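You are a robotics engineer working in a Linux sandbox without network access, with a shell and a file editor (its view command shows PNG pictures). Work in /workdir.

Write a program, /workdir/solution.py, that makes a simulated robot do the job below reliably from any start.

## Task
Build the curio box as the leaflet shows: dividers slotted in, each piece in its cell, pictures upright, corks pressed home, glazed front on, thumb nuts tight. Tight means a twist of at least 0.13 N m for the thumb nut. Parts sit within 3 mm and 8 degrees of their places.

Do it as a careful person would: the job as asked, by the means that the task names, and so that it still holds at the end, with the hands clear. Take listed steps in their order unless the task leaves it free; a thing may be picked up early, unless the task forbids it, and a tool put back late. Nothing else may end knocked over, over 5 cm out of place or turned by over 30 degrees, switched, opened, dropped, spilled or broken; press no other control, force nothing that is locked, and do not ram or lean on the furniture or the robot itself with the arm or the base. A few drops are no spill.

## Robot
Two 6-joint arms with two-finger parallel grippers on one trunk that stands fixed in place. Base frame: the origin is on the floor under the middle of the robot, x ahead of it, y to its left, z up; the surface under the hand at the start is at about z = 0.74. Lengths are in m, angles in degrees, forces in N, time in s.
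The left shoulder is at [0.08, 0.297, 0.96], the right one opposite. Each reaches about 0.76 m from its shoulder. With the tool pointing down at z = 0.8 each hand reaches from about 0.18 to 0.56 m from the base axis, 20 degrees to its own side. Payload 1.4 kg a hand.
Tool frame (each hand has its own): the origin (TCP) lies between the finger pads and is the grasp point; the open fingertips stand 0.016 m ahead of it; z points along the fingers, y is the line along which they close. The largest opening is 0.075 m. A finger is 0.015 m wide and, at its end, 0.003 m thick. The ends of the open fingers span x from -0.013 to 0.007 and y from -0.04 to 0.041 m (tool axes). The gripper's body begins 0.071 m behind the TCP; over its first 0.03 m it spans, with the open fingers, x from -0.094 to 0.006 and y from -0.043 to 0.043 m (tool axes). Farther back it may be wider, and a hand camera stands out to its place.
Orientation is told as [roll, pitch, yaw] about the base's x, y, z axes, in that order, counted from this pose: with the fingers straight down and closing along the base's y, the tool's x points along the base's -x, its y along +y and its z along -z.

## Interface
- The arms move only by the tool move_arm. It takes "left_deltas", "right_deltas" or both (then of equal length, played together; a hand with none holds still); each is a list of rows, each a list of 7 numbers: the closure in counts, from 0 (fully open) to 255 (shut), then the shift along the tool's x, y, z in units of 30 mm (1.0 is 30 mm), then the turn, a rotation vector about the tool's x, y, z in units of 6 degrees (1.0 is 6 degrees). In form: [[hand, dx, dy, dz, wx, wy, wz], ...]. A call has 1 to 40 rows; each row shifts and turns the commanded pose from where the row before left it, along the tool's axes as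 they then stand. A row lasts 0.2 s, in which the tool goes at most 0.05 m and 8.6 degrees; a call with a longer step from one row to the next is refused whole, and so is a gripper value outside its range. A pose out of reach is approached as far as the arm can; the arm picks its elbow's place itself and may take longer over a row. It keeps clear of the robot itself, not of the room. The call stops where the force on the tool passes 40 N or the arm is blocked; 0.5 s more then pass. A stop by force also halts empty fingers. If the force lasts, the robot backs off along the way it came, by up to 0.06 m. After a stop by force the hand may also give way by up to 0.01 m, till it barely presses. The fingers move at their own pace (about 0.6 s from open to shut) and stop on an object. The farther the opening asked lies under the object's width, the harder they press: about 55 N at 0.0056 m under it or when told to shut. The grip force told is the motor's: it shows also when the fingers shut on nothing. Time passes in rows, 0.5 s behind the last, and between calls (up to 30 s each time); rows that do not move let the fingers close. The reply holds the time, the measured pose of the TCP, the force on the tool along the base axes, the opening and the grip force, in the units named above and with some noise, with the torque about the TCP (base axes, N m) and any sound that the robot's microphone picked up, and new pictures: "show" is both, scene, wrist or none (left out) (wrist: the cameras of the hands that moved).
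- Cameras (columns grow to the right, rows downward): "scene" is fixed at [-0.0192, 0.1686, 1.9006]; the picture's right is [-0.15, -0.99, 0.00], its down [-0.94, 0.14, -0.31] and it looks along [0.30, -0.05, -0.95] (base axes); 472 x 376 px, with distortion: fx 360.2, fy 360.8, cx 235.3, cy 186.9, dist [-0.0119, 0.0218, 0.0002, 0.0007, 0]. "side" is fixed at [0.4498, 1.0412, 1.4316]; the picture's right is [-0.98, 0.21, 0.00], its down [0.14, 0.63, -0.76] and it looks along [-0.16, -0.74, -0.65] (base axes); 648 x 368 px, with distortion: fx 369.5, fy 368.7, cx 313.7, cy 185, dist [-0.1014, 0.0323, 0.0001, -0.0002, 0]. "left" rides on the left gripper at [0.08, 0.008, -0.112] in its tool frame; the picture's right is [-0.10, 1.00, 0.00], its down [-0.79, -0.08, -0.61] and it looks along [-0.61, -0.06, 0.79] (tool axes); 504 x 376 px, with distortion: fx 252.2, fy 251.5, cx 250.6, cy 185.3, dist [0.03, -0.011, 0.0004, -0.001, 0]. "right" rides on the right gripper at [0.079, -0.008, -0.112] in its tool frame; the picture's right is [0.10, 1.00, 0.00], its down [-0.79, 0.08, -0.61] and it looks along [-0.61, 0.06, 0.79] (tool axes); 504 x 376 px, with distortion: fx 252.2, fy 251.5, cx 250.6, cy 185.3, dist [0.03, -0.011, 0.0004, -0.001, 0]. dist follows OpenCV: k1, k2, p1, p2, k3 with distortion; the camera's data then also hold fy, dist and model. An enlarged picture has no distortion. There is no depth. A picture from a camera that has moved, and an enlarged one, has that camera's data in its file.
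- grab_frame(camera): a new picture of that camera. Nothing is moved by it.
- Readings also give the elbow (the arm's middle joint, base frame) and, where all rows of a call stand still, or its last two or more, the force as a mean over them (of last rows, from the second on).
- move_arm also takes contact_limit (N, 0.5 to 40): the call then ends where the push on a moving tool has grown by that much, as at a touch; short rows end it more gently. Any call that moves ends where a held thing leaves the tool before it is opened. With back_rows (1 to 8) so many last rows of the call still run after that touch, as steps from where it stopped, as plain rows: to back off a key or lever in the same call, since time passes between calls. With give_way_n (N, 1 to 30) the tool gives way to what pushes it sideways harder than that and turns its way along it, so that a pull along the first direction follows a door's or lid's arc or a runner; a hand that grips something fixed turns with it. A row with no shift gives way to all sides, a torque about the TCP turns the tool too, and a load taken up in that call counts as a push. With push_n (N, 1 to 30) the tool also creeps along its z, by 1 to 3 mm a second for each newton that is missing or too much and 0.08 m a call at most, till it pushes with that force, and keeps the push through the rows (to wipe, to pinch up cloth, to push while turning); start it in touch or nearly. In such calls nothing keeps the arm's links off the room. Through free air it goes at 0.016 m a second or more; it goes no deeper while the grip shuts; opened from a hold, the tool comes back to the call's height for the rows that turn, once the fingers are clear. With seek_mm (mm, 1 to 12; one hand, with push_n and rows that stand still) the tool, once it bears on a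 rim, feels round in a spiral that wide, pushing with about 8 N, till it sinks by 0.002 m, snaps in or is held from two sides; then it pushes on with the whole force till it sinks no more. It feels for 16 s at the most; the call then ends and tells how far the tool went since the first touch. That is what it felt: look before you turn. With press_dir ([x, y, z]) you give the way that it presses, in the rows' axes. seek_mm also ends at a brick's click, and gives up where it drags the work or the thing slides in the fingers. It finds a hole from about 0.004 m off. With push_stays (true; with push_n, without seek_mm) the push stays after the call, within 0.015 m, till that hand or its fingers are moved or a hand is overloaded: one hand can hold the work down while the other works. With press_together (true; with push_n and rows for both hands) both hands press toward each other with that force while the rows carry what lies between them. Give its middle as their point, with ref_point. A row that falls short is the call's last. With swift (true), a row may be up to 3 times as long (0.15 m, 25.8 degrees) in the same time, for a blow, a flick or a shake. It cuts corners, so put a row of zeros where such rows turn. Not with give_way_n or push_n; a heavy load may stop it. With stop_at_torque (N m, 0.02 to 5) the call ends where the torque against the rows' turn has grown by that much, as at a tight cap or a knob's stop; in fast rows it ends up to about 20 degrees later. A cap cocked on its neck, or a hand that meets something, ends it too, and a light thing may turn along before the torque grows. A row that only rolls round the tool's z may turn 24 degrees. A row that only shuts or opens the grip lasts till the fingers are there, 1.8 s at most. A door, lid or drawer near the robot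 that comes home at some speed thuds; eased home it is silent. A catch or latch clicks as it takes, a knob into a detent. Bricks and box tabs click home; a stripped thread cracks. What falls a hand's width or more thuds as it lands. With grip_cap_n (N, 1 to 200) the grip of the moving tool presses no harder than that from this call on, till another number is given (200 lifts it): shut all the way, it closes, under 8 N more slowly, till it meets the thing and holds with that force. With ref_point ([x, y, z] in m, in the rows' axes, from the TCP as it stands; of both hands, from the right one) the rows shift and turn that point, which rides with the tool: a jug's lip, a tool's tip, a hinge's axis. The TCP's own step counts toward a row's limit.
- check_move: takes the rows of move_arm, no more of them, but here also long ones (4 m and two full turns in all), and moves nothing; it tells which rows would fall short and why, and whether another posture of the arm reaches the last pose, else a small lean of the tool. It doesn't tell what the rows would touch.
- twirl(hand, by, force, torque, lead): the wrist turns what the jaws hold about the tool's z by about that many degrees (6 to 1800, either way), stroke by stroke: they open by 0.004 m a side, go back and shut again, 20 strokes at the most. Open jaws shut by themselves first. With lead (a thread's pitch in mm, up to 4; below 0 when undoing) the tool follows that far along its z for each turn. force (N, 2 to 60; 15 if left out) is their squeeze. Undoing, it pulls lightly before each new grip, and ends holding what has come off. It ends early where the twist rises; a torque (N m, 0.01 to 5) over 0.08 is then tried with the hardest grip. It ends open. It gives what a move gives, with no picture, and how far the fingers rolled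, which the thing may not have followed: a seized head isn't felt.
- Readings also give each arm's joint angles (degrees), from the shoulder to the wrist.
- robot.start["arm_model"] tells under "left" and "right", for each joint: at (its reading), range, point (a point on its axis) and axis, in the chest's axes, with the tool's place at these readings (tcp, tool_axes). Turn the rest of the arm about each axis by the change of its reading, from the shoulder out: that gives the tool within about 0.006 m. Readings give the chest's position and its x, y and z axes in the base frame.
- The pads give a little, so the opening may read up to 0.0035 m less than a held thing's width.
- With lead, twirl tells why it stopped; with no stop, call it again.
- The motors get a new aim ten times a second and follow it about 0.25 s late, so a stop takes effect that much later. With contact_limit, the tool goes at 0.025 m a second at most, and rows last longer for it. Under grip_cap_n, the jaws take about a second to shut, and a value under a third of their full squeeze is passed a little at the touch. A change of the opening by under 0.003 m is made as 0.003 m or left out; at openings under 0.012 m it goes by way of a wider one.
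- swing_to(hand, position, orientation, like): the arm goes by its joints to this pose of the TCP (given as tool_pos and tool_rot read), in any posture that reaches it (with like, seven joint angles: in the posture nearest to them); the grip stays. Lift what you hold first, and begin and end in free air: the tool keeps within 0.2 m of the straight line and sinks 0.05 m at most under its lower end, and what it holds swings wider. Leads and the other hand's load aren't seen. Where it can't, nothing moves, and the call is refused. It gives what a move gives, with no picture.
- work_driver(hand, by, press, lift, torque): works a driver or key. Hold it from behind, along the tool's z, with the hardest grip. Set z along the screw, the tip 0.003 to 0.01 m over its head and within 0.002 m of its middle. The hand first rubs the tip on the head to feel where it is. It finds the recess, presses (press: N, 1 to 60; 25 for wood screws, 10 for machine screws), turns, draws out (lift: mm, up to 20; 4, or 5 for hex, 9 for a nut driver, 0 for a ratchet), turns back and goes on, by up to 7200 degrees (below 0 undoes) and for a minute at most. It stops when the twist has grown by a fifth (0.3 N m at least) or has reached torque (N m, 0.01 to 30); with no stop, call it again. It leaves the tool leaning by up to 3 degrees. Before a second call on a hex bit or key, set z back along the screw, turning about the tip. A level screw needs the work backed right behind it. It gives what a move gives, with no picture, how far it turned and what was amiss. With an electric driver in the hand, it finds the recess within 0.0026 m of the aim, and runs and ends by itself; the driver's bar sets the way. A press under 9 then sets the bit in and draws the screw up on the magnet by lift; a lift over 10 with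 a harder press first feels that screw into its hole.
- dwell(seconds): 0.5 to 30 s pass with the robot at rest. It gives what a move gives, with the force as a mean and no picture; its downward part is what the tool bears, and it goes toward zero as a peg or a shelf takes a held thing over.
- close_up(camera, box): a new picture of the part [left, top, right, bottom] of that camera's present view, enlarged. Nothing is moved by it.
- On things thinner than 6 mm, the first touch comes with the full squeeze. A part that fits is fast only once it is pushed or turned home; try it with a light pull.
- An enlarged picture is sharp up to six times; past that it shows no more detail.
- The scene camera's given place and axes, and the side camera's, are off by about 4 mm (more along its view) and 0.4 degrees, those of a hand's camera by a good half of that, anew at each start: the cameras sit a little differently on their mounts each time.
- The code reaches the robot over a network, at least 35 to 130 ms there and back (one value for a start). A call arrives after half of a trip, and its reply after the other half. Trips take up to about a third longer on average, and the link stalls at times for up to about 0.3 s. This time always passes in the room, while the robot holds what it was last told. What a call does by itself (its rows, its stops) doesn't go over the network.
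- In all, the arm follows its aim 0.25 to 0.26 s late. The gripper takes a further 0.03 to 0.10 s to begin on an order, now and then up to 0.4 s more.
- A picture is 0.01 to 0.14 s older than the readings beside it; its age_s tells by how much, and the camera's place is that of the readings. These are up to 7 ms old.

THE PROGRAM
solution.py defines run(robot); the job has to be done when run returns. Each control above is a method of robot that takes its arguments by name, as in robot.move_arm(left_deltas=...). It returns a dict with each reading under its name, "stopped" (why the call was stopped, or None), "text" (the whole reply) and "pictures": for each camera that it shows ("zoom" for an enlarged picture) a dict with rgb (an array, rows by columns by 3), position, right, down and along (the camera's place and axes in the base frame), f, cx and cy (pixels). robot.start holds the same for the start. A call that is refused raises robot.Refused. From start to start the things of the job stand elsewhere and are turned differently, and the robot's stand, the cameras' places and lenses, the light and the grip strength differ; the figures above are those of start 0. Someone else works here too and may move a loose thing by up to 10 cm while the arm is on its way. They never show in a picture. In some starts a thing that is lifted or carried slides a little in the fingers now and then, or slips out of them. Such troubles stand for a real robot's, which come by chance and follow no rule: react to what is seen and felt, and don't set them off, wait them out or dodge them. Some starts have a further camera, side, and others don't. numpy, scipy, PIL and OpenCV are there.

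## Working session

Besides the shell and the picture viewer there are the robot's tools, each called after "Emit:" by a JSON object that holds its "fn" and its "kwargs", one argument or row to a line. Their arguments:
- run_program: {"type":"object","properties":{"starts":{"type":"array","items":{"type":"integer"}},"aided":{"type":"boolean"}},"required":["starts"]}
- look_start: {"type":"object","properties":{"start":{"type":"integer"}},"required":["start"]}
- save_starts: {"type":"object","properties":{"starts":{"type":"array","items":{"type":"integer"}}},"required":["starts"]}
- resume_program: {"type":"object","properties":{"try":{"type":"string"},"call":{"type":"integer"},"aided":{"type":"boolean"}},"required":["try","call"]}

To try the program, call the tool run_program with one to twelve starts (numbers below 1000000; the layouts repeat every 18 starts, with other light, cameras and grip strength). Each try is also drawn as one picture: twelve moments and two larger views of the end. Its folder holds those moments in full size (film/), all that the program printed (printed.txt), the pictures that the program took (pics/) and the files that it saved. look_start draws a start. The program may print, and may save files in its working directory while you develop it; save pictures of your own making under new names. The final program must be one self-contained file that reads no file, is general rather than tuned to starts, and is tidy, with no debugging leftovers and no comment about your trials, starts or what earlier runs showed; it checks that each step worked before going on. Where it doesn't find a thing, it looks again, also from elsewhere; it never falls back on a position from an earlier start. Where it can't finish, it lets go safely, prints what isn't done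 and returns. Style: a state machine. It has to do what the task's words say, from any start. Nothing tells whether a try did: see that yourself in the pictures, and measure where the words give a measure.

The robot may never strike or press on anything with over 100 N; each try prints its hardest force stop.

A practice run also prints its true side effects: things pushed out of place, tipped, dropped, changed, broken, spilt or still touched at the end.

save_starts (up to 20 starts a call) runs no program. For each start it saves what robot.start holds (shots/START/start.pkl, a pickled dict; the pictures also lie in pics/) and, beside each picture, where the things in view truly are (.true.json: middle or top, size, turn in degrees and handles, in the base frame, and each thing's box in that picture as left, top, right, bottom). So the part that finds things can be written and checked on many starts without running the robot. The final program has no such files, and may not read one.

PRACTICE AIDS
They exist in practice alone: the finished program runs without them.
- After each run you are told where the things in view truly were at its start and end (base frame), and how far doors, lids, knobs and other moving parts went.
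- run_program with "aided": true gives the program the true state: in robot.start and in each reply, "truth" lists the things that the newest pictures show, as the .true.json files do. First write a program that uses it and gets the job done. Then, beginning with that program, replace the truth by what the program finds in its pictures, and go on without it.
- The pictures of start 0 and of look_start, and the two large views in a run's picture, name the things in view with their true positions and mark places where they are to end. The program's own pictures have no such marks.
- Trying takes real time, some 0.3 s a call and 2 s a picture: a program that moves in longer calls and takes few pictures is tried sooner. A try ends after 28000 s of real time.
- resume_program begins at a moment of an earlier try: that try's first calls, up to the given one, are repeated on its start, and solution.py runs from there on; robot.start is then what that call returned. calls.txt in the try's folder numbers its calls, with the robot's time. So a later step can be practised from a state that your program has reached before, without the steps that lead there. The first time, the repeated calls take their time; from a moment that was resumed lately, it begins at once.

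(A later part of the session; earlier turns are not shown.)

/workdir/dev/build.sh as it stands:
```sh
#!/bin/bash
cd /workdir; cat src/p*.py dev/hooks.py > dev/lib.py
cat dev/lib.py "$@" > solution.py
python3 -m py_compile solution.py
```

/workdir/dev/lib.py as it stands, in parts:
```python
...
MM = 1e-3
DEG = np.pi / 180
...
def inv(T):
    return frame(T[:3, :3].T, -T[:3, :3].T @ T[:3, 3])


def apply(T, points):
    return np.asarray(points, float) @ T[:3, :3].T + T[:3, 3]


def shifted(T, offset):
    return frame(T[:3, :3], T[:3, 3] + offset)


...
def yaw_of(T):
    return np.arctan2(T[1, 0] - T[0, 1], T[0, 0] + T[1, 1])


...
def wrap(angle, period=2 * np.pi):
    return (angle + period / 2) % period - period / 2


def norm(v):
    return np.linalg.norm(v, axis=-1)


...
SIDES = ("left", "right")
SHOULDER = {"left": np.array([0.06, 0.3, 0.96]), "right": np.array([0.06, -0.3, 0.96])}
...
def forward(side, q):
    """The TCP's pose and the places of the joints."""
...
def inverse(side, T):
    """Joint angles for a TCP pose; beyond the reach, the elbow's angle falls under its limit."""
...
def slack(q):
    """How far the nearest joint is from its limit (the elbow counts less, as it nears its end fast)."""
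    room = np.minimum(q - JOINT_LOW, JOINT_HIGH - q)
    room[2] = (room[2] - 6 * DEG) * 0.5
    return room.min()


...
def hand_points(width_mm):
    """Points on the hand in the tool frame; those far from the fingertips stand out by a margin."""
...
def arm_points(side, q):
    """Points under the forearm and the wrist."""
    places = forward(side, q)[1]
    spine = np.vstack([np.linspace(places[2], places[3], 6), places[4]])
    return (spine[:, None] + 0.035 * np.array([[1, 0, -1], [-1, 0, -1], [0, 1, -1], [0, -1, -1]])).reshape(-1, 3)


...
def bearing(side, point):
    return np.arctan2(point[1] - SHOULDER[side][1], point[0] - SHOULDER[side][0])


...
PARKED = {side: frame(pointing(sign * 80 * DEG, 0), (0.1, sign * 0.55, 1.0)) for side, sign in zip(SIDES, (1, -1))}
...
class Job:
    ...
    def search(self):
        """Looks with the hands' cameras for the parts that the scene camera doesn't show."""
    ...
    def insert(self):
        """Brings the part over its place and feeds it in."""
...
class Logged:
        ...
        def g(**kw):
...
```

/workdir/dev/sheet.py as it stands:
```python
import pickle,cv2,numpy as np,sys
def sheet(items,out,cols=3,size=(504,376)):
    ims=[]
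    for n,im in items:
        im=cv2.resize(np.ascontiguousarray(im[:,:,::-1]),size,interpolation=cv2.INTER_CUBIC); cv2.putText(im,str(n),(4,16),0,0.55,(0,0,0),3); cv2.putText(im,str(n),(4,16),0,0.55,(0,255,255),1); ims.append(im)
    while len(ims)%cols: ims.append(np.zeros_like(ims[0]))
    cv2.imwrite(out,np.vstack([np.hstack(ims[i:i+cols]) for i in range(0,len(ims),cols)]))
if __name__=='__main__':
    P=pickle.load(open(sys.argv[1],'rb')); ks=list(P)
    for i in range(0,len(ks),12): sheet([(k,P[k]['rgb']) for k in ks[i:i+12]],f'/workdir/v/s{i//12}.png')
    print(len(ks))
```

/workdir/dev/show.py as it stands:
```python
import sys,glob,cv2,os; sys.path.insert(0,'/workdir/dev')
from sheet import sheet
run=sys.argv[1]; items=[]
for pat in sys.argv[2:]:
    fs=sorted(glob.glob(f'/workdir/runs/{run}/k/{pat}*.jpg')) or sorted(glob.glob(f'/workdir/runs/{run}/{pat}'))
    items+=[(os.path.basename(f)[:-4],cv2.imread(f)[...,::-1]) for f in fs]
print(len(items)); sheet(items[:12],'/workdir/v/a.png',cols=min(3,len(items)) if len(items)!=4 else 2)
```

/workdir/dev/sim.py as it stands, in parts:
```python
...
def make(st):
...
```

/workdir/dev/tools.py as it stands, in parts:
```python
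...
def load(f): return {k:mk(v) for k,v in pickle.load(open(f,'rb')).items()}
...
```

```bash
cd /workdir; cat src/pb*.py; cat dev/sim.py
```

```text
# ---------------------------------------------------------------------------------------------
# The job

PARKED = {side: frame(pointing(sign * 80 * DEG, 0), (0.1, sign * 0.55, 1.0)) for side, sign in zip(SIDES, (1, -1))}


def calibration_views(arm, case, terrain, count):
    """Poses that show the case to the hand's camera, with the joints set as differently as can be."""
    views = []
    for yaw, lean, bank, distance, x in itertools.product((0, -35, 35, -70, 70), (20, 0, 40), (0, -20, 20),
                                                          (0.22, 0.19, 0.26), (0, -0.06, 0.06)):
        axes = pointing(bearing(arm.side, case[:3, 3]) + yaw * DEG, lean * DEG, bank * DEG)
        pose = looking_at(arm, apply(case, [x, 0, 0.02]), axes, distance)
        q = arm.angles(pose)
        if slack(q) > 4 * DEG and terrain.clearance(body_points(arm, q) - UP * 0.03, 12):
            views.append((pose, q * [3, 2, 1.5, 1, 1, 0.6]))
    chosen = views[:1]
    while len(chosen) < min(count, len(views)):
        chosen.append(max(views, key=lambda view: min(norm(view[1] - other[1]) for other in chosen)))
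    return [pose for pose, _ in chosen]


def learn_from_view(arm, known):
    """Takes the case and the fingers in the hand's picture into the calibration, which has had `known` such views."""
    calibration, picture, best = arm.calibration, arm.picture(), None
    for roll in (0, -3, 3, -6, 6) if known < 3 else (0,):
        start = picture.pose @ at(yaw=roll * DEG) @ inv(picture.pose) @ calibration.case()
        fit = Fit([picture], start, CASE, [TABLE, arm.hand()], [0.02] * 3 + [0.1] * 3, axes=arm.pose,
                  reach=56 if known < 2 else 30, rounds=(8, 6, 4, 3, 2, 2))
        best = fit if best is None or fit.score > best.score else best
        if best.score > 0.75:
            break
    note("  view", known, best.score, best.count, inv(arm.pose) @ best.pose @ inv(calibration.case()) @ arm.pose)  #D
    keep("view", picture, best, [TABLE, arm.hand()], best.score < 0.65)  #D
    if best.score < 0.65:
        return False
    calibration.update(arm.side, arm.q, best, calibration.case, [0.5 * MM] * 3 + [0.1 * DEG] * 3)
    picture.pose, ends, roots = arm.camera, finger_models(75, FINGER), finger_models(75)
    fit = Fit([picture], arm.pose, ends[:6] + ends[8:14], [TABLE, (arm.pose, roots[6:8] + roots[14:] + [PALM])],
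              [0.004] * 3 + [0.002] * 3, reach=0 if known else 12)
    note("  fingers", fit.score, inv(arm.pose) @ fit.pose)  #D
    if fit.score > 0.6:
        calibration.update(arm.side, arm.q, fit, lambda state: calibration.tool(arm.side, arm.q, state),
                           [0.3 * MM] * 3 + [5 * DEG] * 3)
    return True


class Job:
    """The state machine. Each state does one step, checks it, and returns the next state.

    `part` is the part in work, `route` its way, and `held` its pose in the tool's frame while it is in the jaws.
    """
    TRIES = 10

    def __init__(self, robot):
        self.robot, self.bench, self.calibration = robot, Bench(robot), Calibration()
        self.arms = [Arm(robot, side, self.calibration) for side in SIDES]
        self.part, self.route, self.held, self.origin, self.calibrated = self.bench.parts[0], None, None, None, False

    def run(self):
        state = self.survey
        state = resumed(self, state)  #D
        while state:
            try:
                entered(self, state)  #D
                state = state()
            except (Trouble, self.robot.Refused) as trouble:
                print(f"{self.part.name}: {trouble}")
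                note("TROUBLE", self.part.name, str(trouble))  #D
                state = self.retry(self.recover) if state != self.finish else None
            except Exception:  #D
                state = crashed(self)  #D
        undone = [part.name for part in self.bench.parts if not part.done]
        print("Not done: " + ", ".join(undone) if undone else "The curio box is built.")

    def retry(self, state, count=1):
        """Counts a try at the part in work, and leads on to this state while tries are left."""
        self.part.tries += count
        return state if self.part.tries <= self.TRIES else self.finish

    def other(self, arm):
        return self.arms[arm is self.arms[0]]

    def go(self, arm, pose):
        waypoints = plan_swing(arm, arm.angles(pose), self.bench.terrain(), self.other(arm))
        if waypoints is None:
            raise Trouble(f"the {arm.side} arm has no free way")
        arm.swing(*waypoints)

    def park(self, *arms):
        for arm in sorted(arms, key=lambda arm: -arm.pose[2, 3]):
            if np.abs(arm.q - arm.angles(PARKED[arm.side])).max() > 8 * DEG:
                self.go(arm, PARKED[arm.side])
            if not arm.in_step:
                arm.get_in_step()

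    def look_from(self, arm, pose):
        self.park(self.other(arm))
        arm.jaws(0.075)
        self.go(arm, pose)

    def let_go(self, pose):
        """Opens the jaws on a part that stands at this pose, and draws the hand up."""
        arm = self.route.arm
        arm.send([blend(arm.command, arm.reading, 0.7)])
        arm.jaws(max(arm.width + RELEASE + MM, 16 * MM))
        self.part.pose, self.held, arm.load = pose, None, NO_LOAD
        arm.line(raised(arm.pose, 0.06))

    # The states

    def survey(self):
        self.park(*self.arms)
        self.bench.survey(self.arms)
        if not self.calibrated:
            return self.calibrate
        return self.search if self.bench.missing() else self.choose

    def calibrate(self):
        bench = self.bench
        self.calibration.loosen_case(6 * MM, bench.case)
        for arm in self.arms:
            self.park(self.other(arm))
            known = 0
            for pose in calibration_views(arm, bench.case, bench.terrain(), 12):
                if known < 7:
                    self.go(arm, pose)
                    known += learn_from_view(arm, known)
            if known < 4:
                raise Trouble(f"the {arm.side} camera doesn't show the case")
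        note("calibrated", inv(bench.case) @ self.calibration.case(), self.calibration.state[:20] / MM, self.calibration.state[20:40] / MM)  #D
        bench.move_all(self.calibration.case() @ inv(bench.case))
        self.calibrated = True
        return self.search if bench.missing() else self.choose

    def search(self):
        """Looks with the hands' cameras for the parts that the scene camera doesn't show."""
        bench = self.bench
        for points in bench.blind_spots():
            wanted = [part for part in bench.missing() if part.small]
            for arm, pose in viewpoints(self.arms, points, bench.terrain())[:1] if wanted else ():
                self.look_from(arm, pose)
                picture = arm.picture()
                area = points[:, :2].mean(0) + np.array([[-0.15], [0.15]])
                view = Overview([picture], area, [PLATE, arm.hand(), (bench.leaflet, LEAFLET)])
                view.keep_to(bench.mat)
                view.hide(bench.bodies() + [(part.pose, FRONT_PANE) for part in bench.others() if part.kind == "front"], 3)
                note("  search", points.mean(0) / MM, len(points))  #D
                keep("search", picture)  #D
                bench.assign(view, wanted)
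        if bench.missing():
            bench.empty.clear()
        return self.choose

    def choose(self):
        """Takes up the next part of the leaflet, and of several like pieces the one that is easiest to get."""
        bench = self.bench
        waiting = [part for part in bench.parts if not part.done]
        if not waiting:
            return self.finish
        part = waiting[0]
        if part.name == "short divider":
            part = max((twin for twin in waiting if twin.name == part.name), key=lambda twin: gap_xy(bench.case @ twin.goal, bench.rack))
        self.part = part
        if part.placed:
            return self.press if part.kind == "cork" else self.screw
        pieces = [twin for twin in waiting if twin.name == part.name and twin.pose is not None]
        if not pieces or bench.disturbed():
            return self.retry(self.survey)
        stages, options = bench.stages(part), []
        for piece in pieces:
            router = Router(self.arms, part, bench.case @ part.goal, bench.terrain(piece))
            route = router.best(piece.pose, stages)
            note("  route", piece.pose[:2, 3] / MM, route and (route.cost, route.arm.side, route.stage is not None, np.arccos(-route.grip[2, 2]) / DEG, route.grip[0, 3] / MM, np.arcsin(route.pinch[2, 1]) / DEG))  #D
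            if route is None and part.small and not options:
                route = plan_drag(self.arms, part, piece.pose, router)
                note("  drag", route and (route.cost, route.way / MM, np.arccos(-route.touch[2, 2]) / DEG, route.touch[:3, 3] / MM))  #D
            if route:
                options.append((route.cost - 20 * bench.in_case(piece.pose) + 50 * isinstance(route, Drag), route, piece))
        if not options:
            print(f"{part.name}: it is out of reach")
            return self.retry(self.survey, 3)
        _, self.route, piece = min(options, key=lambda option: option[0])
        part.pose, piece.pose = piece.pose, part.pose
        return self.approach

    def approach(self):
        """Brings the hand over the part and measures it."""
        part, route, arm, expected = self.part, self.route, self.route.arm, self.part.pose
        pulling = isinstance(route, Drag)
        self.park(self.other(arm))
        arm.jaws(0 if pulling else part.opening(route.pinch), grip_cap_n=200)
        self.go(arm, raised(expected @ route.touch, 0.07) if pulling else raised(expected @ route.pinch, HOVER))
        found = self.bench.locate(arm, part)
        if found is None:
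            self.bench.empty.append(expected)
            part.pose = None if part.small else expected
            return self.retry(self.survey)
        if found is not part or abs(wrap(yaw_of(part.pose) - yaw_of(expected))) > 12 * DEG:
            return self.retry(self.choose)
        return self.drag if pulling else self.grip

    def drag(self):
        """Draws a far part nearer, with a light touch on its far edge."""
        part, arm, way = self.part, self.route.arm, self.route.way
        start = part.pose @ self.route.touch
        note("  true", true_at(part.name, part.pose, self.robot))  #D
        arm.line(raised(start, 0.02))
        arm.settle(raised(start, 0.008), MM, 2 * MM)
        bias = inverse(arm.side, arm.command) - arm.q
        note("  at drag", inv(start) @ arm.pose, bias / DEG, arm.force)  #D
        press = CONFIG.get("press", {}).get(start_number(), 3)
        arm.send([arm.leaning(arm.angles(start), FINGERTIP, -UP * force) for force in np.linspace(0, press, 5)], pause=2)
        note("  touch", (arm.pose[:3, 3] - start[:3, 3]) / MM, arm.force, true_at(part.name, part.pose, self.robot))  #D
        before = arm.pose
        for share in np.arange(1, 4) / 3:
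            arm.send([arm.leaning(arm.angles(shifted(start, way * s)), FINGERTIP, -UP * press) for s in np.linspace(share - 1 / 3, share, 5)[1:]])
            note("  pulled", (arm.pose[:3, 3] - start[:3, 3]) / MM, arm.force, true_at(part.name, part.pose, self.robot))  #D
            keep("pull", arm.picture())  #D
        part.pose = levelled(shifted(part.pose, arm.pose[:3, 3] - before[:3, 3]))
        arm.line(raised(arm.pose, 0.01), raised(arm.pose, 0.06), step=15 * MM)
        note("  dragged", true_at(part.name, part.pose, self.robot))  #D
        return self.retry(self.choose)

    def grip(self):
        """Takes the part, lifts it and measures how it sits in the fingers."""
        bench, part, route, arm = self.bench, self.part, self.route, self.route.arm
        target, banked = part.pose @ route.pinch, abs(route.pinch[2, 1]) > 0.1
        arm.settle(raised(target, 0.027), 1.5 * MM, 3 * MM)
        arm.nudge(target, pause=1)
        arm.settle(target, 1.2 * MM)
        note("  at grip", inv(target) @ arm.pose, arm.force)  #D
        mode = CONFIG.get("pinch", {}).get(start_number(), [6, "cap", 6])
        if banked: note("  rack truth", true_rack(self.robot))  #D
        if banked and mode[1] == "ask":
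            arm.jaws(mode[2] * MM)
        else:
            arm.jaws(0, grip_cap_n=mode[2] if banked else 40 if part.small else 200)
        note("  shut", arm.width / MM, arm.reply[arm.side + "_finger_force"], inv(target) @ arm.pose, arm.force)  #D
        if banked: note("  rack truth", true_rack(self.robot))  #D
        if not banked and not max(part.width(route.grip) - 4 * MM, MM) < arm.width < part.width(route.grip) + 3 * MM:
            raise Trouble("the jaws haven't shut on it")
        held = inv(part.pose @ route.grip if banked else arm.pose) @ part.pose
        if part.kind != "front":
            held = frame(rot(np.cross(held[:3, :3] @ route.grip[:3, 1], [0, 1, 0]))) @ held
        held[1, 3] -= apply(held, part.middle)[1]
        self.held, self.origin, part.pose, arm.load = held, target, None, apply(held, part.outline)
        if part.small:
            self.measure_held([0.002, 0.0005, 0.002, 0.01, 0.004, 0.01], (-4, -2, 2, 4))
        if banked:
            for height in (0.004, 0.008, 0.013, 0.02):
                arm.nudge(raised(target, height))
                note("  lift", (arm.pose[:3, 3] - target[:3, 3]) / MM, arm.width / MM, arm.reply[arm.side + "_finger_force"], arm.force, true_rack(self.robot))  #D
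            arm.jaws(0, grip_cap_n=200)
            note("  firm", arm.width / MM, true_rack(self.robot))  #D
        arm.line(raised(target, HOVER + 0.012), step=15 * MM)
        if part.small:
            self.measure_held([0.001, 0.0005, 0.001, 0.01, 0.004, 0.01], ())
        if arm.width < max(part.width(route.grip) - 4 * MM, MM):
            raise Trouble("it hasn't come along")
        return self.put_down if route.stage is not None and part.small else self.insert

    def measure_held(self, sigma, depths):
        arm = self.route.arm
        fit = self.bench.close_fit(arm, arm.picture(), arm.pose, self.part, arm.pose @ self.held, sigma, depths=depths)
        note("  held", fit.score, fit.count, inv(arm.pose) @ fit.pose @ inv(self.held), "ideal", inv(arm.pose) @ fit.pose @ self.route.grip)  #D
        if fit.score > 0.45:
            self.held = inv(arm.pose) @ fit.pose

    def put_down(self):
        """Sets the part on the mat, from where it is taken again with another grip or by the other hand."""
        arm = self.route.arm
        target = self.route.end @ inv(self.route.grip) @ inv(self.held)
        self.go(arm, raised(target, HOVER))
        arm.settle(raised(target, 0.012), 2 * MM, 3 * MM)
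        arm.settle(raised(target, -0.003), 2 * MM, MM, 4)
        note("  down", inv(target) @ arm.pose, arm.force)  #D
        self.let_go(levelled(arm.pose @ self.held))
        return self.retry(self.choose)

    def insert(self):
        """Brings the part over its place and feeds it in."""
        bench, part, route, arm = self.bench, self.part, self.route, self.route.arm
        goal, helper = route.end @ inv(route.grip), None if part.small else self.other(arm)
        self.go(arm, raised(goal, max(0.065, part.entry - part.goal[2, 3] + 0.04)) @ inv(self.held))
        tool, before = bench.sight(arm, [(arm.pose @ self.held, part.bulk)])[1], bench.case
        note("  over", inv(tool) @ arm.pose, bench.score)  #D
        if gap_xy(tool, arm.pose) > 5 * MM:
            bench.follow_case(arm, tool)
            self.route = route = route._replace(end=bench.case @ inv(before) @ route.end)
            goal = route.end @ inv(route.grip)
        insertion = Insertion(bench, arm, helper, part, self.held, goal)
        if helper:
            stand = insertion.helper_pose(bench.terrain())
            if stand is None:
                insertion.helper = None
            else:
                helper.jaws(0.075)
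                self.go(helper, stand)
        insertion.look(wide=True)
        seated = insertion.slot_in() if part.kind == "divider" else insertion.drop_in()
        self.held = insertion.held
        if not seated:
            raise Trouble("it doesn't go in")
        if part.kind == "nut":
            return self.start_nut
        self.let_go(goal)
        return self.check if route.stage is None else self.retry(self.choose)

    def check(self):
        """Looks whether the part has stayed in its place, from a second side if it doesn't seem so."""
        bench, part = self.bench, self.part
        goal = bench.case @ part.goal

        def home(pose):
            return pose is not None and norm(apply(pose, part.points) - apply(goal, part.points)).max() < 3.5 * MM

        pose = bench.in_place(self.route.arm, part)
        note("  true", true_of(part.name, part.pose))  #D
        if not home(pose):
            top = apply(goal, part.points[part.points[:, 2] > part.points[:, 2].max() - MM])
            for arm, stand in viewpoints(self.arms, raised(np.eye(4), 0.003)[:3, 3] + top, bench.terrain())[:1]:
                self.look_from(arm, stand)
                pose = bench.in_place(arm, part)
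        if not home(pose):
            part.pose = pose
            raise Trouble("it isn't in its place")
        part.pose, part.placed, part.done = goal, True, part.kind != "cork"
        return self.choose

    def press(self):
        """Presses a cork home."""
        bench, cork = self.bench, self.part
        top, terrain, options = apply(cork.pose, [0, 0, 0.016]), bench.terrain(), []
        for arm, lean, yaw in itertools.product(self.arms, (15, 25, 35), (0, -25, 25)):
            axes = pointing(bearing(arm.side, top) + yaw * DEG, lean * DEG)
            pose = frame(axes, top - axes @ FINGERTIP)
            options.append((strain(arm, raised(pose, 0.004), 0, terrain) + 0.2 * lean + 0.1 * abs(yaw) + (arm is not self.route.arm), arm, pose))
        cost, arm, pose = min(options, key=lambda option: option[0])
        note("  press with", cost, arm.side, np.arccos(-pose[2, 2]) / DEG, arm.angles(pose) / DEG)  #D
        if cost == np.inf:
            raise Trouble("no hand gets at it")
        self.park(self.other(arm))
        arm.jaws(0, grip_cap_n=200)
        self.go(arm, raised(pose, HOVER))
        if not press_cork(bench, arm, pose):
            raise Trouble("it hasn't gone home")
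        cork.goal = at(*cork.goal[:2, 3], CORK_HOME * MM)
        cork.pose, cork.done = bench.case @ cork.goal, True
        return self.choose

    def start_nut(self):
        """Gives a nut its first turn before the jaws let go of it."""
        bench, nut, arm = self.bench, self.part, self.route.arm
        self.held, arm.load, nut.pose, nut.placed = None, NO_LOAD, bench.case @ nut.goal, True
        bench.follow_case(arm, bench.sight(arm)[1])
        screwing = Screwing(bench, arm, nut, self.route.grip)
        screwing.turn()
        screwing.back()
        return self.tighten(screwing)

    def screw(self):
        """Comes back to a nut that is on its stud."""
        arm = self.route.arm
        screwing = Screwing(self.bench, arm, self.part, self.route.grip)
        start = screwing.tool_at(0)
        self.park(self.other(arm))
        arm.jaws(NUT_OPENING)
        self.go(arm, raised(start, HOVER))
        arm.line(raised(start, 0.012))
        arm.settle(start)
        return self.tighten(screwing)

    def tighten(self, screwing):
        nut, arm, unseen = self.part, screwing.arm, 0
        for _ in range(int(3600 * DEG / screwing.angle)):
            unseen = 0 if screwing.measure() else unseen + 1
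            if unseen > 3:
                nut.pose, nut.placed = None, False
                raise Trouble("it isn't seen on its stud")
            if screwing.turn():
                arm.jaws(NUT_OPENING)
                arm.line(raised(arm.pose, 0.05))
                nut.goal = at(*nut.goal[:2, 3], NUT_SEATED * MM)
                nut.pose, nut.done = self.bench.case @ nut.goal, True
                return self.choose
            screwing.back()
        raise Trouble("it doesn't get tight")

    def recover(self):
        """Draws the hands up. A part that is still held goes on its way; else the bench is surveyed anew."""
        for arm in self.arms:
            holding = self.held is not None and arm is self.route.arm
            if holding and arm.width < max(self.part.width(self.route.grip) - 6 * MM, MM):
                self.held, arm.load, holding = None, NO_LOAD, False
            if arm.pose[2, 3] < TABLE_Z + 0.11:
                if not holding:
                    arm.jaws(min(arm.width + 0.012, 0.075))
                arm.line(raised(arm.pose, 0.05))
        if self.held is None:
            return self.survey
        self.park(self.other(self.route.arm))
        return self.put_down if self.route.stage is not None and self.part.small else self.insert

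    def finish(self):
        """Puts back what is still held, and takes the hands clear."""
        if self.held is not None:
            self.go(self.route.arm, raised(self.origin, HOVER))
            self.route.arm.settle(raised(self.origin, 0.015))
            self.route.arm.settle(self.origin, 1.5 * MM, tries=3)
            self.let_go(self.route.arm.pose @ self.held)
        self.park(*self.arms)


def run(robot):
    robot = Logged(robot)  #D
    Job(robot).run()
from tools import *
DET=pickle.load(open('/workdir/dev/det.pkl','rb'))
def make(st):
    job=Job(FakeRobot(st)); b=job.bench; DEV['job']=job; DEV['log']=open('/dev/null','w')
    D,small=DET[st]; b.case=D['black curio case']; b.leaflet=D['leaf']; b.move_rack(D['long divider'])
    next(p for p in b.parts if p.kind=='front').pose=D['glazed front']
    for n,pose in small:
        p=next((p for p in b.parts if p.name==n and p.pose is None),None)
        if p: p.pose=pose
    x,y=np.meshgrid(np.arange(.2,.6,.03),np.arange(-.55,.7,.03)); b.spaces=np.c_[x.ravel(),y.ravel(),0*x.ravel()]
    b.mat=np.array([[b.leaflet[0,3]+.2,0,.74]])
    return job,b
```

```bash
cd /workdir; cat dev/t52.py; cat dev/tools.py; ls runs | tail -15; ls shots | head -50
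```

```text
from sim import *
def reachable(arm,pose,half,maxshift,bank):
    best=-1
    for turn in (0,np.pi):
        for lean in np.array([0,15,30,40,48,-15])*DEG:
            for sh in (0,-maxshift*half,maxshift*half):
                for bk in ((-bank,bank) if bank else (0,)):
                    T=pose@at(yaw=turn)@frame(None,[0,0,.03])@frame(rot_x(bk*DEG))@frame(None,[0,0,-.03])@grip_at(0,lean,.022,sh)
                    s=min(slack(inverse(arm.side,T)),slack(inverse(arm.side,raised(T,.045))))
                    if s>3*DEG: return True
    return False
foot=np.array([[x,y,.002] for x in np.linspace(-.1525,.1525,40) for y in np.linspace(-.048,.048,12)])
for st in range(18):
    job,b=make(st); divs=b.parts[:4]; rel=[inv(b.rack)@p.pose for p in divs]
    fixed=Terrain([(b.case,CASE)],b.leaflet,b.mat[0,0]); small=[p for p in b.others() if p.small]; out=[]
    for bank in (0,5):
        opts=[]
        for dx,dy,dth in sorted(itertools.product(np.arange(0,-131,-10),np.arange(-60,61,20),range(-45,46,5)),key=lambda v:np.hypot(v[0],v[1])+1.5*abs(v[2])):
            R=shifted(b.rack,[dx*MM,dy*MM,0])@at(yaw=dth*DEG)
            if not fixed.clearance(apply(R,foot),7): continue
            hit=[p.name for p in small if (np.abs((inv(R)@p.pose)[:2,3])<np.array([.1525,.048])+(.028 if p.kind=='block' else .018)).all()]
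            if any(len(o[3])<=len(hit) for o in opts): continue
            if all(reachable(job.arms[1],R@r,p.points[:,0].max(),.5,bank) for r,p in zip(rel,divs)):
                opts.append((int(dx),int(dy),dth,hit))
                if not hit: break
        out.append(opts)
    print(st,out[0],'|',out[1],flush=True)
import sys; sys.path.insert(0,'/workdir/dev')
from lib import *; import pickle,json,glob,time
from sheet import sheet
np.set_printoptions(precision=1,suppress=True,linewidth=200)
def mk(d):
    p=Picture.__new__(Picture); p.__dict__.update(d); p.grains={}; p.size=np.array(p.rgb.shape[1::-1]); p.smooth=cv2.GaussianBlur(p.rgb.astype(np.float32),(0,0),.7); return p
def load(f): return {k:mk(v) for k,v in pickle.load(open(f,'rb')).items()}
def overlay(p,pose,solids,scen,k=1,im=None,col=(255,0,0),blind=False):
    im=cv2.resize(p.rgb,None,fx=k,fy=k,interpolation=cv2.INTER_CUBIC) if im is None else im
    e=Edges(p,pose,solids,scen,blind)
    for u in (p.pixels(apply(pose,e.points))+.5)*k-.5: cv2.circle(im,(int(round(u[0]*8)),int(round(u[1]*8))),11,col,-1,cv2.LINE_AA,3)
    return im
def mmdeg(T):
    v=untwist(T); return np.r_[v[:3]/MM,v[3:]/DEG]
from scipy.optimize import least_squares
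def bundle(fn,G,free,groups,widths=(8,5,3,2,2),gs=2.0,blind=False):
    """groups: [pictures,pose,scenery,sigma(6)] ; poses are updated in place"""
    G=dict(G); G0=dict(G); n=len(free); P0=[g[1] for g in groups]
    for w in widths:
        S=fn(G); SS=[fn({**G,k:G[k]+1e-5}) for k in free]; R=[];J=[];W=[]
        for i,g in enumerate(groups):
            for p in g[0]:
                e=Edges(p,g[1],S,g[2],blind)
                if not len(e.points): continue
                e.measure(g[1],w); r,sl=e.linearise(g[1],g[1]); j=np.zeros((len(r),n+6*len(groups))); j[:,n+6*i:n+6*i+6]=sl*g[3]; eye=apply(inv(g[1]),p.pose[:3,3])
                for a,s in enumerate(SS):
                    q=np.vstack([o.edges(eye)[0] for o in s]); j[:,a]=((q[e.index]-e.points)*sl[:,:3]).sum(1)/1e-5
                R.append(r);J.append(j);W.append(e.weight)
        r,J,W=np.concatenate(R),np.vstack(J),np.concatenate(W); pr=np.r_[np.full(n,gs**-2),np.ones(6*len(groups))]
        x0=np.r_[[G[k]-G0[k] for k in free],np.concatenate([untwist(inv(a)@g[1])/g[3] for a,g in zip(P0,groups)])]; x=0*x0
        for it in range(5):
            V=W/(1+((r-J@x)/(.4*w/(1+.5*it)+.2))**2)**2; H=J.T@(J*V[:,None])+np.diag(pr); x=np.linalg.solve(H,J.T@(V*r)-pr*x0)
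        for a,k in enumerate(free): G[k]+=x[a]
        for i,g in enumerate(groups): g[1]=g[1]@twist(x[n+6*i:n+6*i+6]*g[3])
    print({k:round(float(G[k]),2) for k in free},'inl',np.mean((np.abs(r-J@x)<1)&(W>.3)).round(2),len(r)); return G
def truths(s):
    T={}
    for cam in ('scene','side','left','right'):
        j=json.load(open(f'/workdir/shots/{s}/pics/000_{cam}.true.json'))
        for t in (j if isinstance(j,list) else j['things']):
            L=T.setdefault(t['name'],[])
            if not any(u['centre']==t['centre'] for u in L): L.append(t)
    return T
NAMES={'jar':'{} pigment jar','reel':'{} cotton reel','block':'{} picture block'}
def tname(p): return NAMES[p.kind].format(p.name.split()[0]) if p.kind in NAMES else {'cork':'cork stopper','front':'glazed front'}.get(p.name,p.name)
class FakeRobot:
    def __init__(s,st): s.start=pickle.load(open(f'/workdir/shots/{st}/start.pkl','rb'))
LEAF=[(103,55),(114,124),(100,45),(137,61),(106,109),(102,50),(102,73),(116,62),(100,40),(122,60),(118,85),(106,79),(100,78),(100,41),(102,52),(133,50),(108,73),(112,118)]
def survey_dir(st): return {10:'/workdir/runs/011_start10',11:'/workdir/runs/018_start11'}.get(st) or glob.glob(f'/workdir/runs/03[12]_start{st}')[0]
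033_start11
033_start13
033_start6
034_start6
035_start6
036_start1
036_start12
036_start13
036_start16
036_start17
036_start3
036_start5
036_start6
036_start7
036_start9
0
1
10
11
12
13
14
15
16
17
2
3
4
5
6
7
8
9
```

View /workdir/start0/pics/000_scene.png

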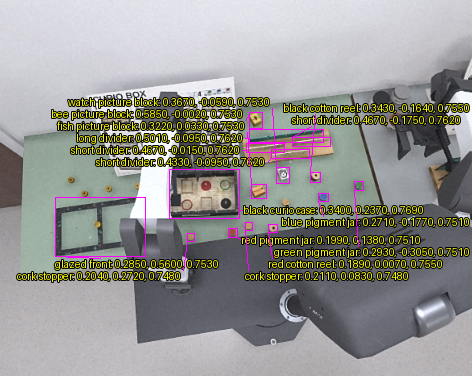

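```bash
cd /workdir/dev; bash build.sh; cat > t53.py <<'E'
from sim import *
for st in range(18):
    job,b=make(st); r=b.rack; c=b.case
    br=bearing('right',r[:3,3]); 
    print(st,'rack',r[:2,3]/MM,round(wrap(yaw_of(r))/DEG),'bearing R',round(br/DEG),'dist',round(norm(r[:2,3]-SHOULDER['right'][:2])/MM),'bearing L',round(bearing('left',r[:3,3])/DEG),round(norm(r[:2,3]-SHOULDER['left'][:2])/MM),'| case',c[:2,3]/MM,round(wrap(yaw_of(c),np.pi)/DEG),'leaf',b.leaflet[:2,3]/MM)
E
python3 t53.py; cat ../runs/036_start3/printed.txt | head -20; ls ../runs/036_start3
```

```text
0 rack [469.5 -89.3] -90 bearing R 27 dist 461 bearing L -44 565 | case [340.5 245.2] 84 leaf [451.5 294.7]
1 rack [ 660.  -335.3] -99 bearing R -3 dist 601 bearing L -47 874 | case [501.    5.2] 89 leaf [604.5 150.7]
2 rack [ 522.  -201.8] -89 bearing R 12 dist 472 bearing L -47 682 | case [403.5 146.2] 90 leaf [483.  200.2]
3 rack [ 612.  -344.3] -90 bearing R -5 dist 554 bearing L -49 848 | case [451.5  30.7] 83 leaf [592.5  45.7]
4 rack [ 672.  -180.8] -83 bearing R 11 dist 624 bearing L -38 778 | case [513.  131.2] -89 leaf [628.5 239.2]
5 rack [ 607.5 -272.3] -89 bearing R 3 dist 548 bearing L -46 792 | case [499.5  78.7] 89 leaf [601.5 126.7]
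6 rack [468.  -90.8] -90 bearing R 27 dist 459 bearing L -44 565 | case [346.5 215.2] -85 leaf [450.  284.2]
7 rack [ 621.  -128.3] -90 bearing R 17 dist 587 bearing L -37 706 | case [477.  230.2] 84 leaf [600.  284.2]
8 rack [ 556.5 -257.3] -90 bearing R 5 dist 498 bearing L -48 746 | case [457.5  96.7] -89 leaf [546.  125.2]
9 rack [ 631.5 -317.3] -83 bearing R -2 dist 572 bearing L -47 841 | case [478.5  42.7] 87 leaf [601.5 101.2]
10 rack [ 516.  -222.8] -90 bearing R 10 dist 462 bearing L -49 694 | case [370.5 116.2] 89 leaf [490.5 200.2]
11 rack [ 523.5 -233.3] -89 bearing R 8 dist 468 bearing L -49 707 | case [381.  131.2] 88 leaf [490.5 206.2]
12 rack [ 619.5 -228.8] -88 bearing R 7 dist 564 bearing L -43 770 | case [475.5 126.7] 87 leaf [576.  206.2]
13 rack [ 432.  -263.3] -91 bearing R 6 dist 374 bearing L -57 675 | case [352.5  95.2] 89 leaf [445.5 134.2]
14 rack [ 558.  -299.3] -90 bearing R 0 dist 498 bearing L -50 779 | case [427.5  66.7] -81 leaf [538.5 128.2]
15 rack [ 561.  -321.8] -87 bearing R -2 dist 501 bearing L -51 798 | case [417.   65.2] 81 leaf [546.  126.7]
16 rack [ 609.  -312.8] -89 bearing R -1 dist 549 bearing L -48 823 | case [489.   26.2] -85 leaf [594.  188.2]
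17 rack [ 627.  -198.8] -90 bearing R 10 dist 576 bearing L -41 755 | case [489.  123.7] -89 leaf [597.  248.2]
short divider: the hand's camera doesn't show the case where it was
short divider: the hand's camera doesn't show the case where it was
short divider: the hand's camera doesn't show the case where it was
short divider: the hand's camera doesn't show the case where it was
short divider: the hand's camera doesn't show the case where it was
short divider: the hand's camera doesn't show the case where it was
short divider: the hand's camera doesn't show the case where it was
short divider: the hand's camera doesn't show the case where it was
short divider: the hand's camera doesn't show the case where it was
short divider: the hand's camera doesn't show the case where it was
short divider: the hand's camera doesn't show the case where it was
short divider: the right arm stopped: stopped in row 4 (right hand): the force on the tool passed its limit at 40 N (the readings are from after the stop); the commanded pose is now the measured one
Not done: short divider, short divider
calls.txt
ck
film
film.png
k
log.txt
moves.txt
pics
printed.txt
solution.py
```

```bash
cd /workdir; cat exp/e20.py | head -50; python3 - <<'E'
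import sys,pickle,re; sys.path.insert(0,'dev')
from tools import *
for f in ('runs/036_start6/guard.pkl','runs/036_start13/guard.pkl'):
    G=pickle.load(open(f,'rb')); print(len(G))
    import collections
    print(collections.Counter(re.sub(r'[-\d.]+','#',g[2])[:200] for g in G).most_common(6))
E
```

```text
def run(robot):
    robot=Logged(robot); job=Job(robot)
    if start_number() not in ('6','13'): return job.run()
    resumed(job,None); A=job.arms[start_number()=='6']; s=1 if A.side=='left' else -1; job.park(job.other(A)); out=[]
    A.swing(inverse(A.side,frame(pointing(0,10*DEG),[.36,s*.3,.9]))); A.jaws(.04)
    def rows(*P):
        R=[]; last=A.command
        for T in P: d=untwist(inv(last)@T); R.append([A.closure,*map(float,d[:3]/.03),*map(float,d[3:]/(6*DEG))]); last=T
        return R
    for y,yaw,lean,z in itertools.product((.3,.1,-.05,-.15,.48),(0,-40,40,-80,80),(0,20,-15),(.76,.80,.85)):
        b=bearing(A.side,[.25,s*y]); R=pointing(b+yaw*DEG,lean*DEG); a=frame(R,[.36,s*y,z]); e=frame(R,[.12,s*y,z])
        if slack(inverse(A.side,a))<2*DEG or len(out)%2 and np.random.rand()<.4: continue
        t=robot.r.check_move(**{A.side+'_deltas':rows(a,e)})['text']; out.append((a,e,t)); note(y,yaw,lean,z,t[:200].replace('\n',' '))
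    pickle.dump(out,open('guard.pkl','wb'))
    for k in range(3):
        A.line(frame(pointing(0,10*DEG),[.36+.03*k,s*.3,.95])); note('lag',inv(A.command)@A.reading)
        A.get_in_step(); note('swung',inv(A.command)@A.reading,DEV['t'])
        A.line(frame(pointing(0,10*DEG),[.36,s*.3,.9])); note('lag',inv(A.command)@A.reading)
    A.command=A.command@twist([.01,.01,0,0,.05,0]); A.line(frame(pointing(0,10*DEG),[.36,s*.3,.95])); note('off',inv(A.command)@A.reading)
    A.get_in_step(); A.line(frame(pointing(0,10*DEG),[.36,s*.3,.9])); note('lag',inv(A.command)@A.reading)
152
[("right hand would fall short: row # (row #: the arm would meet the robot's body; short by # m and # degrees; no clear posture reaches the last pose from here)", 119), ('every row is in reach', 23), ("right hand would fall short: row # (row #: the arm would meet the robot's body; short by # m and # degrees; no clear posture reaches the last pose from here; it does with the tool turned by [#, #, #] ", 8), ("right hand would fall short: row # (row #: the arm would meet the robot's body; short by # m and # degrees; another posture of the arm reaches the last pose)", 2)]
133
[("left hand would fall short: row # (row #: the arm would meet the robot's body; short by # m and # degrees; no clear posture reaches the last pose from here)", 105), ('every row is in reach', 19), ("left hand would fall short: row # (row #: the arm would meet the robot's body; short by # m and # degrees; no clear posture reaches the last pose from here; it does with the tool turned by [#, #, #] d", 9)]
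```

```bash
cd /workdir; ls runs/036_start16/k | head -30; ls runs/036_start16/pics | wc -l; ls runs/036_start3/k | head -30; grep -n "rack" runs/033_start6/log.txt | head
```

```text
0037_view.jpg
0037_view.pkl
0045_view.jpg
0045_view.pkl
0047_view.jpg
0047_view.pkl
0051_view.jpg
0051_view.pkl
0057_rack.jpg
0057_rack.pkl
0076_rack.jpg
0076_rack.pkl
0095_rack.jpg
0095_rack.pkl
0114_rack.jpg
0114_rack.pkl
0133_rack.jpg
0133_rack.pkl
0152_rack.jpg
0152_rack.pkl
0171_rack.jpg
0171_rack.pkl
0190_rack.jpg
0190_rack.pkl
0209_rack.jpg
0209_rack.pkl
0228_rack.jpg
0228_rack.pkl
0247_rack.jpg
0247_rack.pkl
396
0071_large.jpg
0071_large.pkl
0143_large.jpg
0143_large.pkl
0197_rack.jpg
0197_rack.pkl
0218_sight.jpg
0218_sight.pkl
0220_sight.jpg
0220_sight.pkl
0222_sight.jpg
0222_sight.pkl
0224_sight.jpg
0224_sight.pkl
0226_sight.jpg
0226_sight.pkl
0228_sight.jpg
0228_sight.pkl
0230_sight.jpg
0230_sight.pkl
0232_sight.jpg
0232_sight.pkl
0234_sight.jpg
0234_sight.pkl
0236_sight.jpg
0236_sight.pkl
0238_sight.jpg
0238_sight.pkl
```

```bash
cd /workdir/dev; cat > t54.py <<'E'
from sim import *
import re
for f,side in (('../runs/036_start6/guard.pkl','right'),('../runs/036_start13/guard.pkl','left')):
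    G=pickle.load(open(f,'rb')); out=[]
    for a,e,t in G:
        m=re.search(r'row (\d+): the arm would meet.*?short by ([\d.]+) m',t)
        if not m: 
            P=apply(e,hand_points(40)); 
            continue
        if m.group(1)!='2': continue
        T=shifted(e,[float(m.group(2)),0,0]); q=inverse(side,T)
        P=apply(T,hand_points(40)); A=arm_points(side,q)
        # distance of hand points to the plate's box
        lo,hi=np.array([-.12,-.445,.84]),np.array([.168,.445,.863])
        d=norm(np.maximum(np.maximum(lo-P,P-hi),0)); k=d.argmin()
        out.append((round(d.min()/MM),(P[k]/MM).round(),(apply(inv(T),P[k])/MM).round(),(T[:3,3]/MM).round(),round(slack(q)/DEG)))
    out.sort(key=lambda o:-o[0]); print(side,len(out),np.percentile([o[0] for o in out],[0,10,25,50,75,90,100]))
    for o in out[:14]: print(*o)
E
python3 t54.py; python3 show.py 036_start16 0057 ; python3 -c "
import sys; sys.path.insert(0,'.')
from tools import *
for s in SIDES: print(inverse(s,PARKED[s])/DEG)"
```

```text
right 129 [ 0.  0.  0.  0.  0.  0. 53.]
53 [ 221. -320.  842.] [  7. -21.   8.] [ 228. -300.  850.] 14
47 [ 127. -321.  910.] [ 106.  -21. -102.] [ 261. -300.  850.] 9
28 [ 194. -335.  831.] [  7. -35. -30.] [ 193. -300.  800.] 14
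19 [ 187. -322.  838.] [  7. -22.  14.] [ 197. -300.  850.] 16
18 [ 170. -462.  870.] [  7.  32. -23.] [ 140. -480.  850.] 9
11 [ 178. -348.  838.] [  9. -48. -78.] [ 167. -300.  760.] 10
7 [175. -61. 840.] [  7.  38. -39.] [ 176. -100.  800.] 22
3 [170.   1. 838.] [  9. -48. -78.] [174.  50. 760.] 32
3 [171.  12. 841.] [  7. -39. -41.] [180.  50. 800.] 33
0 [ 140. -321.  862.] [  68.  -21. -102.] [ 208. -300.  760.] 8
0 [ 166. -324.  861.] [  95.  -24. -142.] [ 303. -300.  760.] 9
0 [ 164. -335.  861.] [   3.  -48. -101.] [ 197. -300.  760.] 5
0 [ 167. -325.  840.] [  7. -38. -40.] [ 197. -300.  800.] 7
0 [ 168. -314.  846.] [  7. -24.   3.] [ 189. -300.  850.] 10
left 114 [ 0.   0.   0.   0.   0.   0.7 53. ]
53 [221. 279. 842.] [  7. -21.   8.] [228. 300. 850.] 14
47 [125. 279. 910.] [ 106.  -21. -102.] [259. 300. 850.] 9
39 [148. 279. 902.] [  68.  -21. -102.] [216. 300. 800.] 10
28 [194. 265. 831.] [  7. -35. -30.] [193. 300. 800.] 14
18 [186. 278. 838.] [  7. -22.  14.] [196. 300. 850.] 16
18 [167. 462. 870.] [  7. -32. -23.] [137. 480. 850.] 9
10 [177. 252. 838.] [  9. -48. -78.] [166. 300. 760.] 9
5 [173.  62. 840.] [  7. -38. -40.] [174. 100. 800.] 22
4 [171.  51. 838.] [  9. -48. -78.] [165. 100. 760.] 20
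3 [169.  -1. 838.] [  9.  48. -78.] [173. -50. 760.] 32
2 [170. -12. 840.] [  7.  38. -39.] [179. -50. 800.] 33
1 [160. 436. 839.] [-40. -46. -70.] [176. 480. 760.] 11
0 [138. 279. 862.] [  68.  -21. -102.] [206. 300. 760.] 7
0 [166. 276. 861.] [  95.  -24. -142.] [303. 300. 760.] 9
1
[80.8  5.6 94.2 80.2 -0.   0.8]
[-80.8   5.6  94.2  80.2  -0.   -0.8]
```

```bash
cd /workdir/dev; cat > t54.py <<'E'
from sim import *
import re
for f,side in (('../runs/036_start6/guard.pkl','right'),):
    G=pickle.load(open(f,'rb')); out=[]
    for a,e,t in G:
        m=re.search(r'row (\d+): the arm would meet.*?short by ([\d.]+) m',t)
        if not m or m.group(1)!='2': continue
        T=shifted(e,[float(m.group(2)),0,0]); q=inverse(side,T)
        if abs(abs(T[1,3])-.3)>.01: continue
        P=apply(T,hand_points(40)); pl=forward(side,q)[1]
        r=norm(P[:,:2]-SHOULDER[side][:2]); k=r.argmin()
        up=np.linspace(pl[1],pl[2],30); du=cKDTree(up).query(P)[0].min()
        print((T[:3,3]/MM).round(),'q',q/DEG,'r',round(r.min()/MM),'z',round(P[k,2]/MM),'r above plate',round(r[P[:,2]>.87].min()/MM),'upper',round(du/MM))
E
python3 t54.py
```

```text
[ 208. -300.  760.] q [  0.   10.4 153.8  15.8  -0.    0. ] r 42 z 902 r above plate 42 upper 62
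[ 228. -300.  850.] q [  0.   -4.9 140.4  44.5  -0.    0. ] r 62 z 992 r above plate 62 upper 43
[ 303. -300.  760.] q [  0.   11.9 151.4  -3.3  -0.    0. ] r 95 z 857 r above plate 131 upper 127
[ 261. -300.  850.] q [  0.  -18.  150.2  27.8  -0.    0. ] r 53 z 947 r above plate 53 upper 35
[ 167. -300.  760.] q [  0.   19.  150.   26.1  -0.    0. ] r 31 z 886 r above plate 31 upper 41
[ 193. -300.  800.] q [  0.   13.  141.9  40.1  -0.    0. ] r 57 z 926 r above plate 57 upper 45
[ 197. -300.  850.] q [  0.    4.5 136.4  54.1  -0.    0. ] r 61 z 976 r above plate 61 upper 40
[ 197. -300.  760.] q [ -9.4   7.1 158.2  14.7  -0.   30.6] r 64 z 899 r above plate 64 upper 79
[ 197. -300.  800.] q [ -9.4  -4.5 154.7  29.8  -0.   30.6] r 64 z 939 r above plate 64 upper 57
[ 189. -300.  850.] q [ -9.9 -16.6 149.4  47.1  -0.   30.1] r 59 z 992 r above plate 59 upper 50
[ 282. -300.  760.] q [  2.7   9.5 153.9   1.7  13.4  40.9] r 121 z 857 r above plate 132 upper 134
[ 215. -300.  800.] q [  4.  -18.6 163.9  20.   13.7  42.2] r 76 z 866 r above plate 76 upper 74
[ 189. -300.  850.] q [  4.9 -37.7 159.   44.3  14.   43.1] r 59 z 923 r above plate 59 upper 50
[ 187. -300.  760.] q [-15.9  19.7 148.5  25.6  -6.1  23.3] r 61 z 886 r above plate 61 upper 62
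[ 187. -300.  800.] q [-15.9   9.4 146.5  37.8  -6.1  23.3] r 61 z 926 r above plate 61 upper 51
[ 187. -300.  850.] q [-15.9  -0.6 141.7  52.7  -6.1  23.3] r 61 z 976 r above plate 61 upper 50
[ 198. -300.  760.] q [  9.4   7.3 157.9  14.8  -0.  -30.6] r 65 z 899 r above plate 65 upper 80
[ 198. -300.  800.] q [  9.4  -4.3 154.5  29.7  -0.  -30.6] r 65 z 939 r above plate 65 upper 57
[ 186. -300.  850.] q [ 10.  -17.4 150.   47.4  -0.  -30. ] r 57 z 992 r above plate 57 upper 48
[ 270. -300.  760.] q [ -2.9   7.4 156.6   1.1 -13.5 -41.1] r 112 z 857 r above plate 121 upper 123
[ 215. -300.  800.] q [ -4.  -18.6 163.9  20.  -13.7 -42.2] r 76 z 866 r above plate 76 upper 74
[ 189. -300.  850.] q [ -4.9 -37.7 159.   44.3 -14.  -43.1] r 59 z 923 r above plate 59 upper 50
[ 187. -300.  760.] q [ 15.9  19.7 148.5  25.6   6.1 -23.3] r 61 z 886 r above plate 61 upper 62
[ 209. -300.  760.] q [-15.5   5.2 160.5  14.3  -0.   64.5] r 100 z 856 r above plate 117 upper 97
[ 209. -300.  800.] q [-15.5  -7.1 156.9  30.2  -0.   64.5] r 100 z 896 r above plate 100 upper 98
[ 206. -300.  760.] q [-27.6  16.1 154.2  19.  -11.8  51.4] r 101 z 824 r above plate 120 upper 114
[ 206. -300.  800.] q [-27.6   4.6 152.   32.7 -11.8  51.4] r 101 z 864 r above plate 103 upper 105
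[ 190. -300.  850.] q [-30.2  -9.6 149.3  50.1 -11.4  48.8] r 86 z 914 r above plate 86 upper 71
[ 209. -300.  760.] q [ 15.5   5.2 160.5  14.3  -0.  -64.5] r 100 z 856 r above plate 117 upper 97
[ 191. -300.  850.] q [ 17.4 -22.2 152.9  49.3  -0.  -62.6] r 82 z 946 r above plate 82 upper 64
[ 213. -300.  760.] q [ -5.8   0.7 163.1  14.6 -19.9 -85.5] r 103 z 858 r above plate 112 upper 96
[ 213. -300.  800.] q [ -5.8 -11.9 159.   31.4 -19.9 -85.5] r 103 z 898 r above plate 103 upper 98
[ 192. -300.  850.] q [ -6.7 -28.  154.6  52.2 -20.  -86.5] r 82 z 909 r above plate 82 upper 63
[ 206. -300.  760.] q [ 27.6  16.1 154.2  19.   11.8 -51.4] r 101 z 824 r above plate 120 upper 114
[ 206. -300.  800.] q [ 27.6   4.6 152.   32.7  11.8 -51.4] r 101 z 864 r above plate 103 upper 105
[ 190. -300.  850.] q [ 30.2  -9.6 149.3  50.1  11.4 -48.8] r 86 z 914 r above plate 86 upper 71
```

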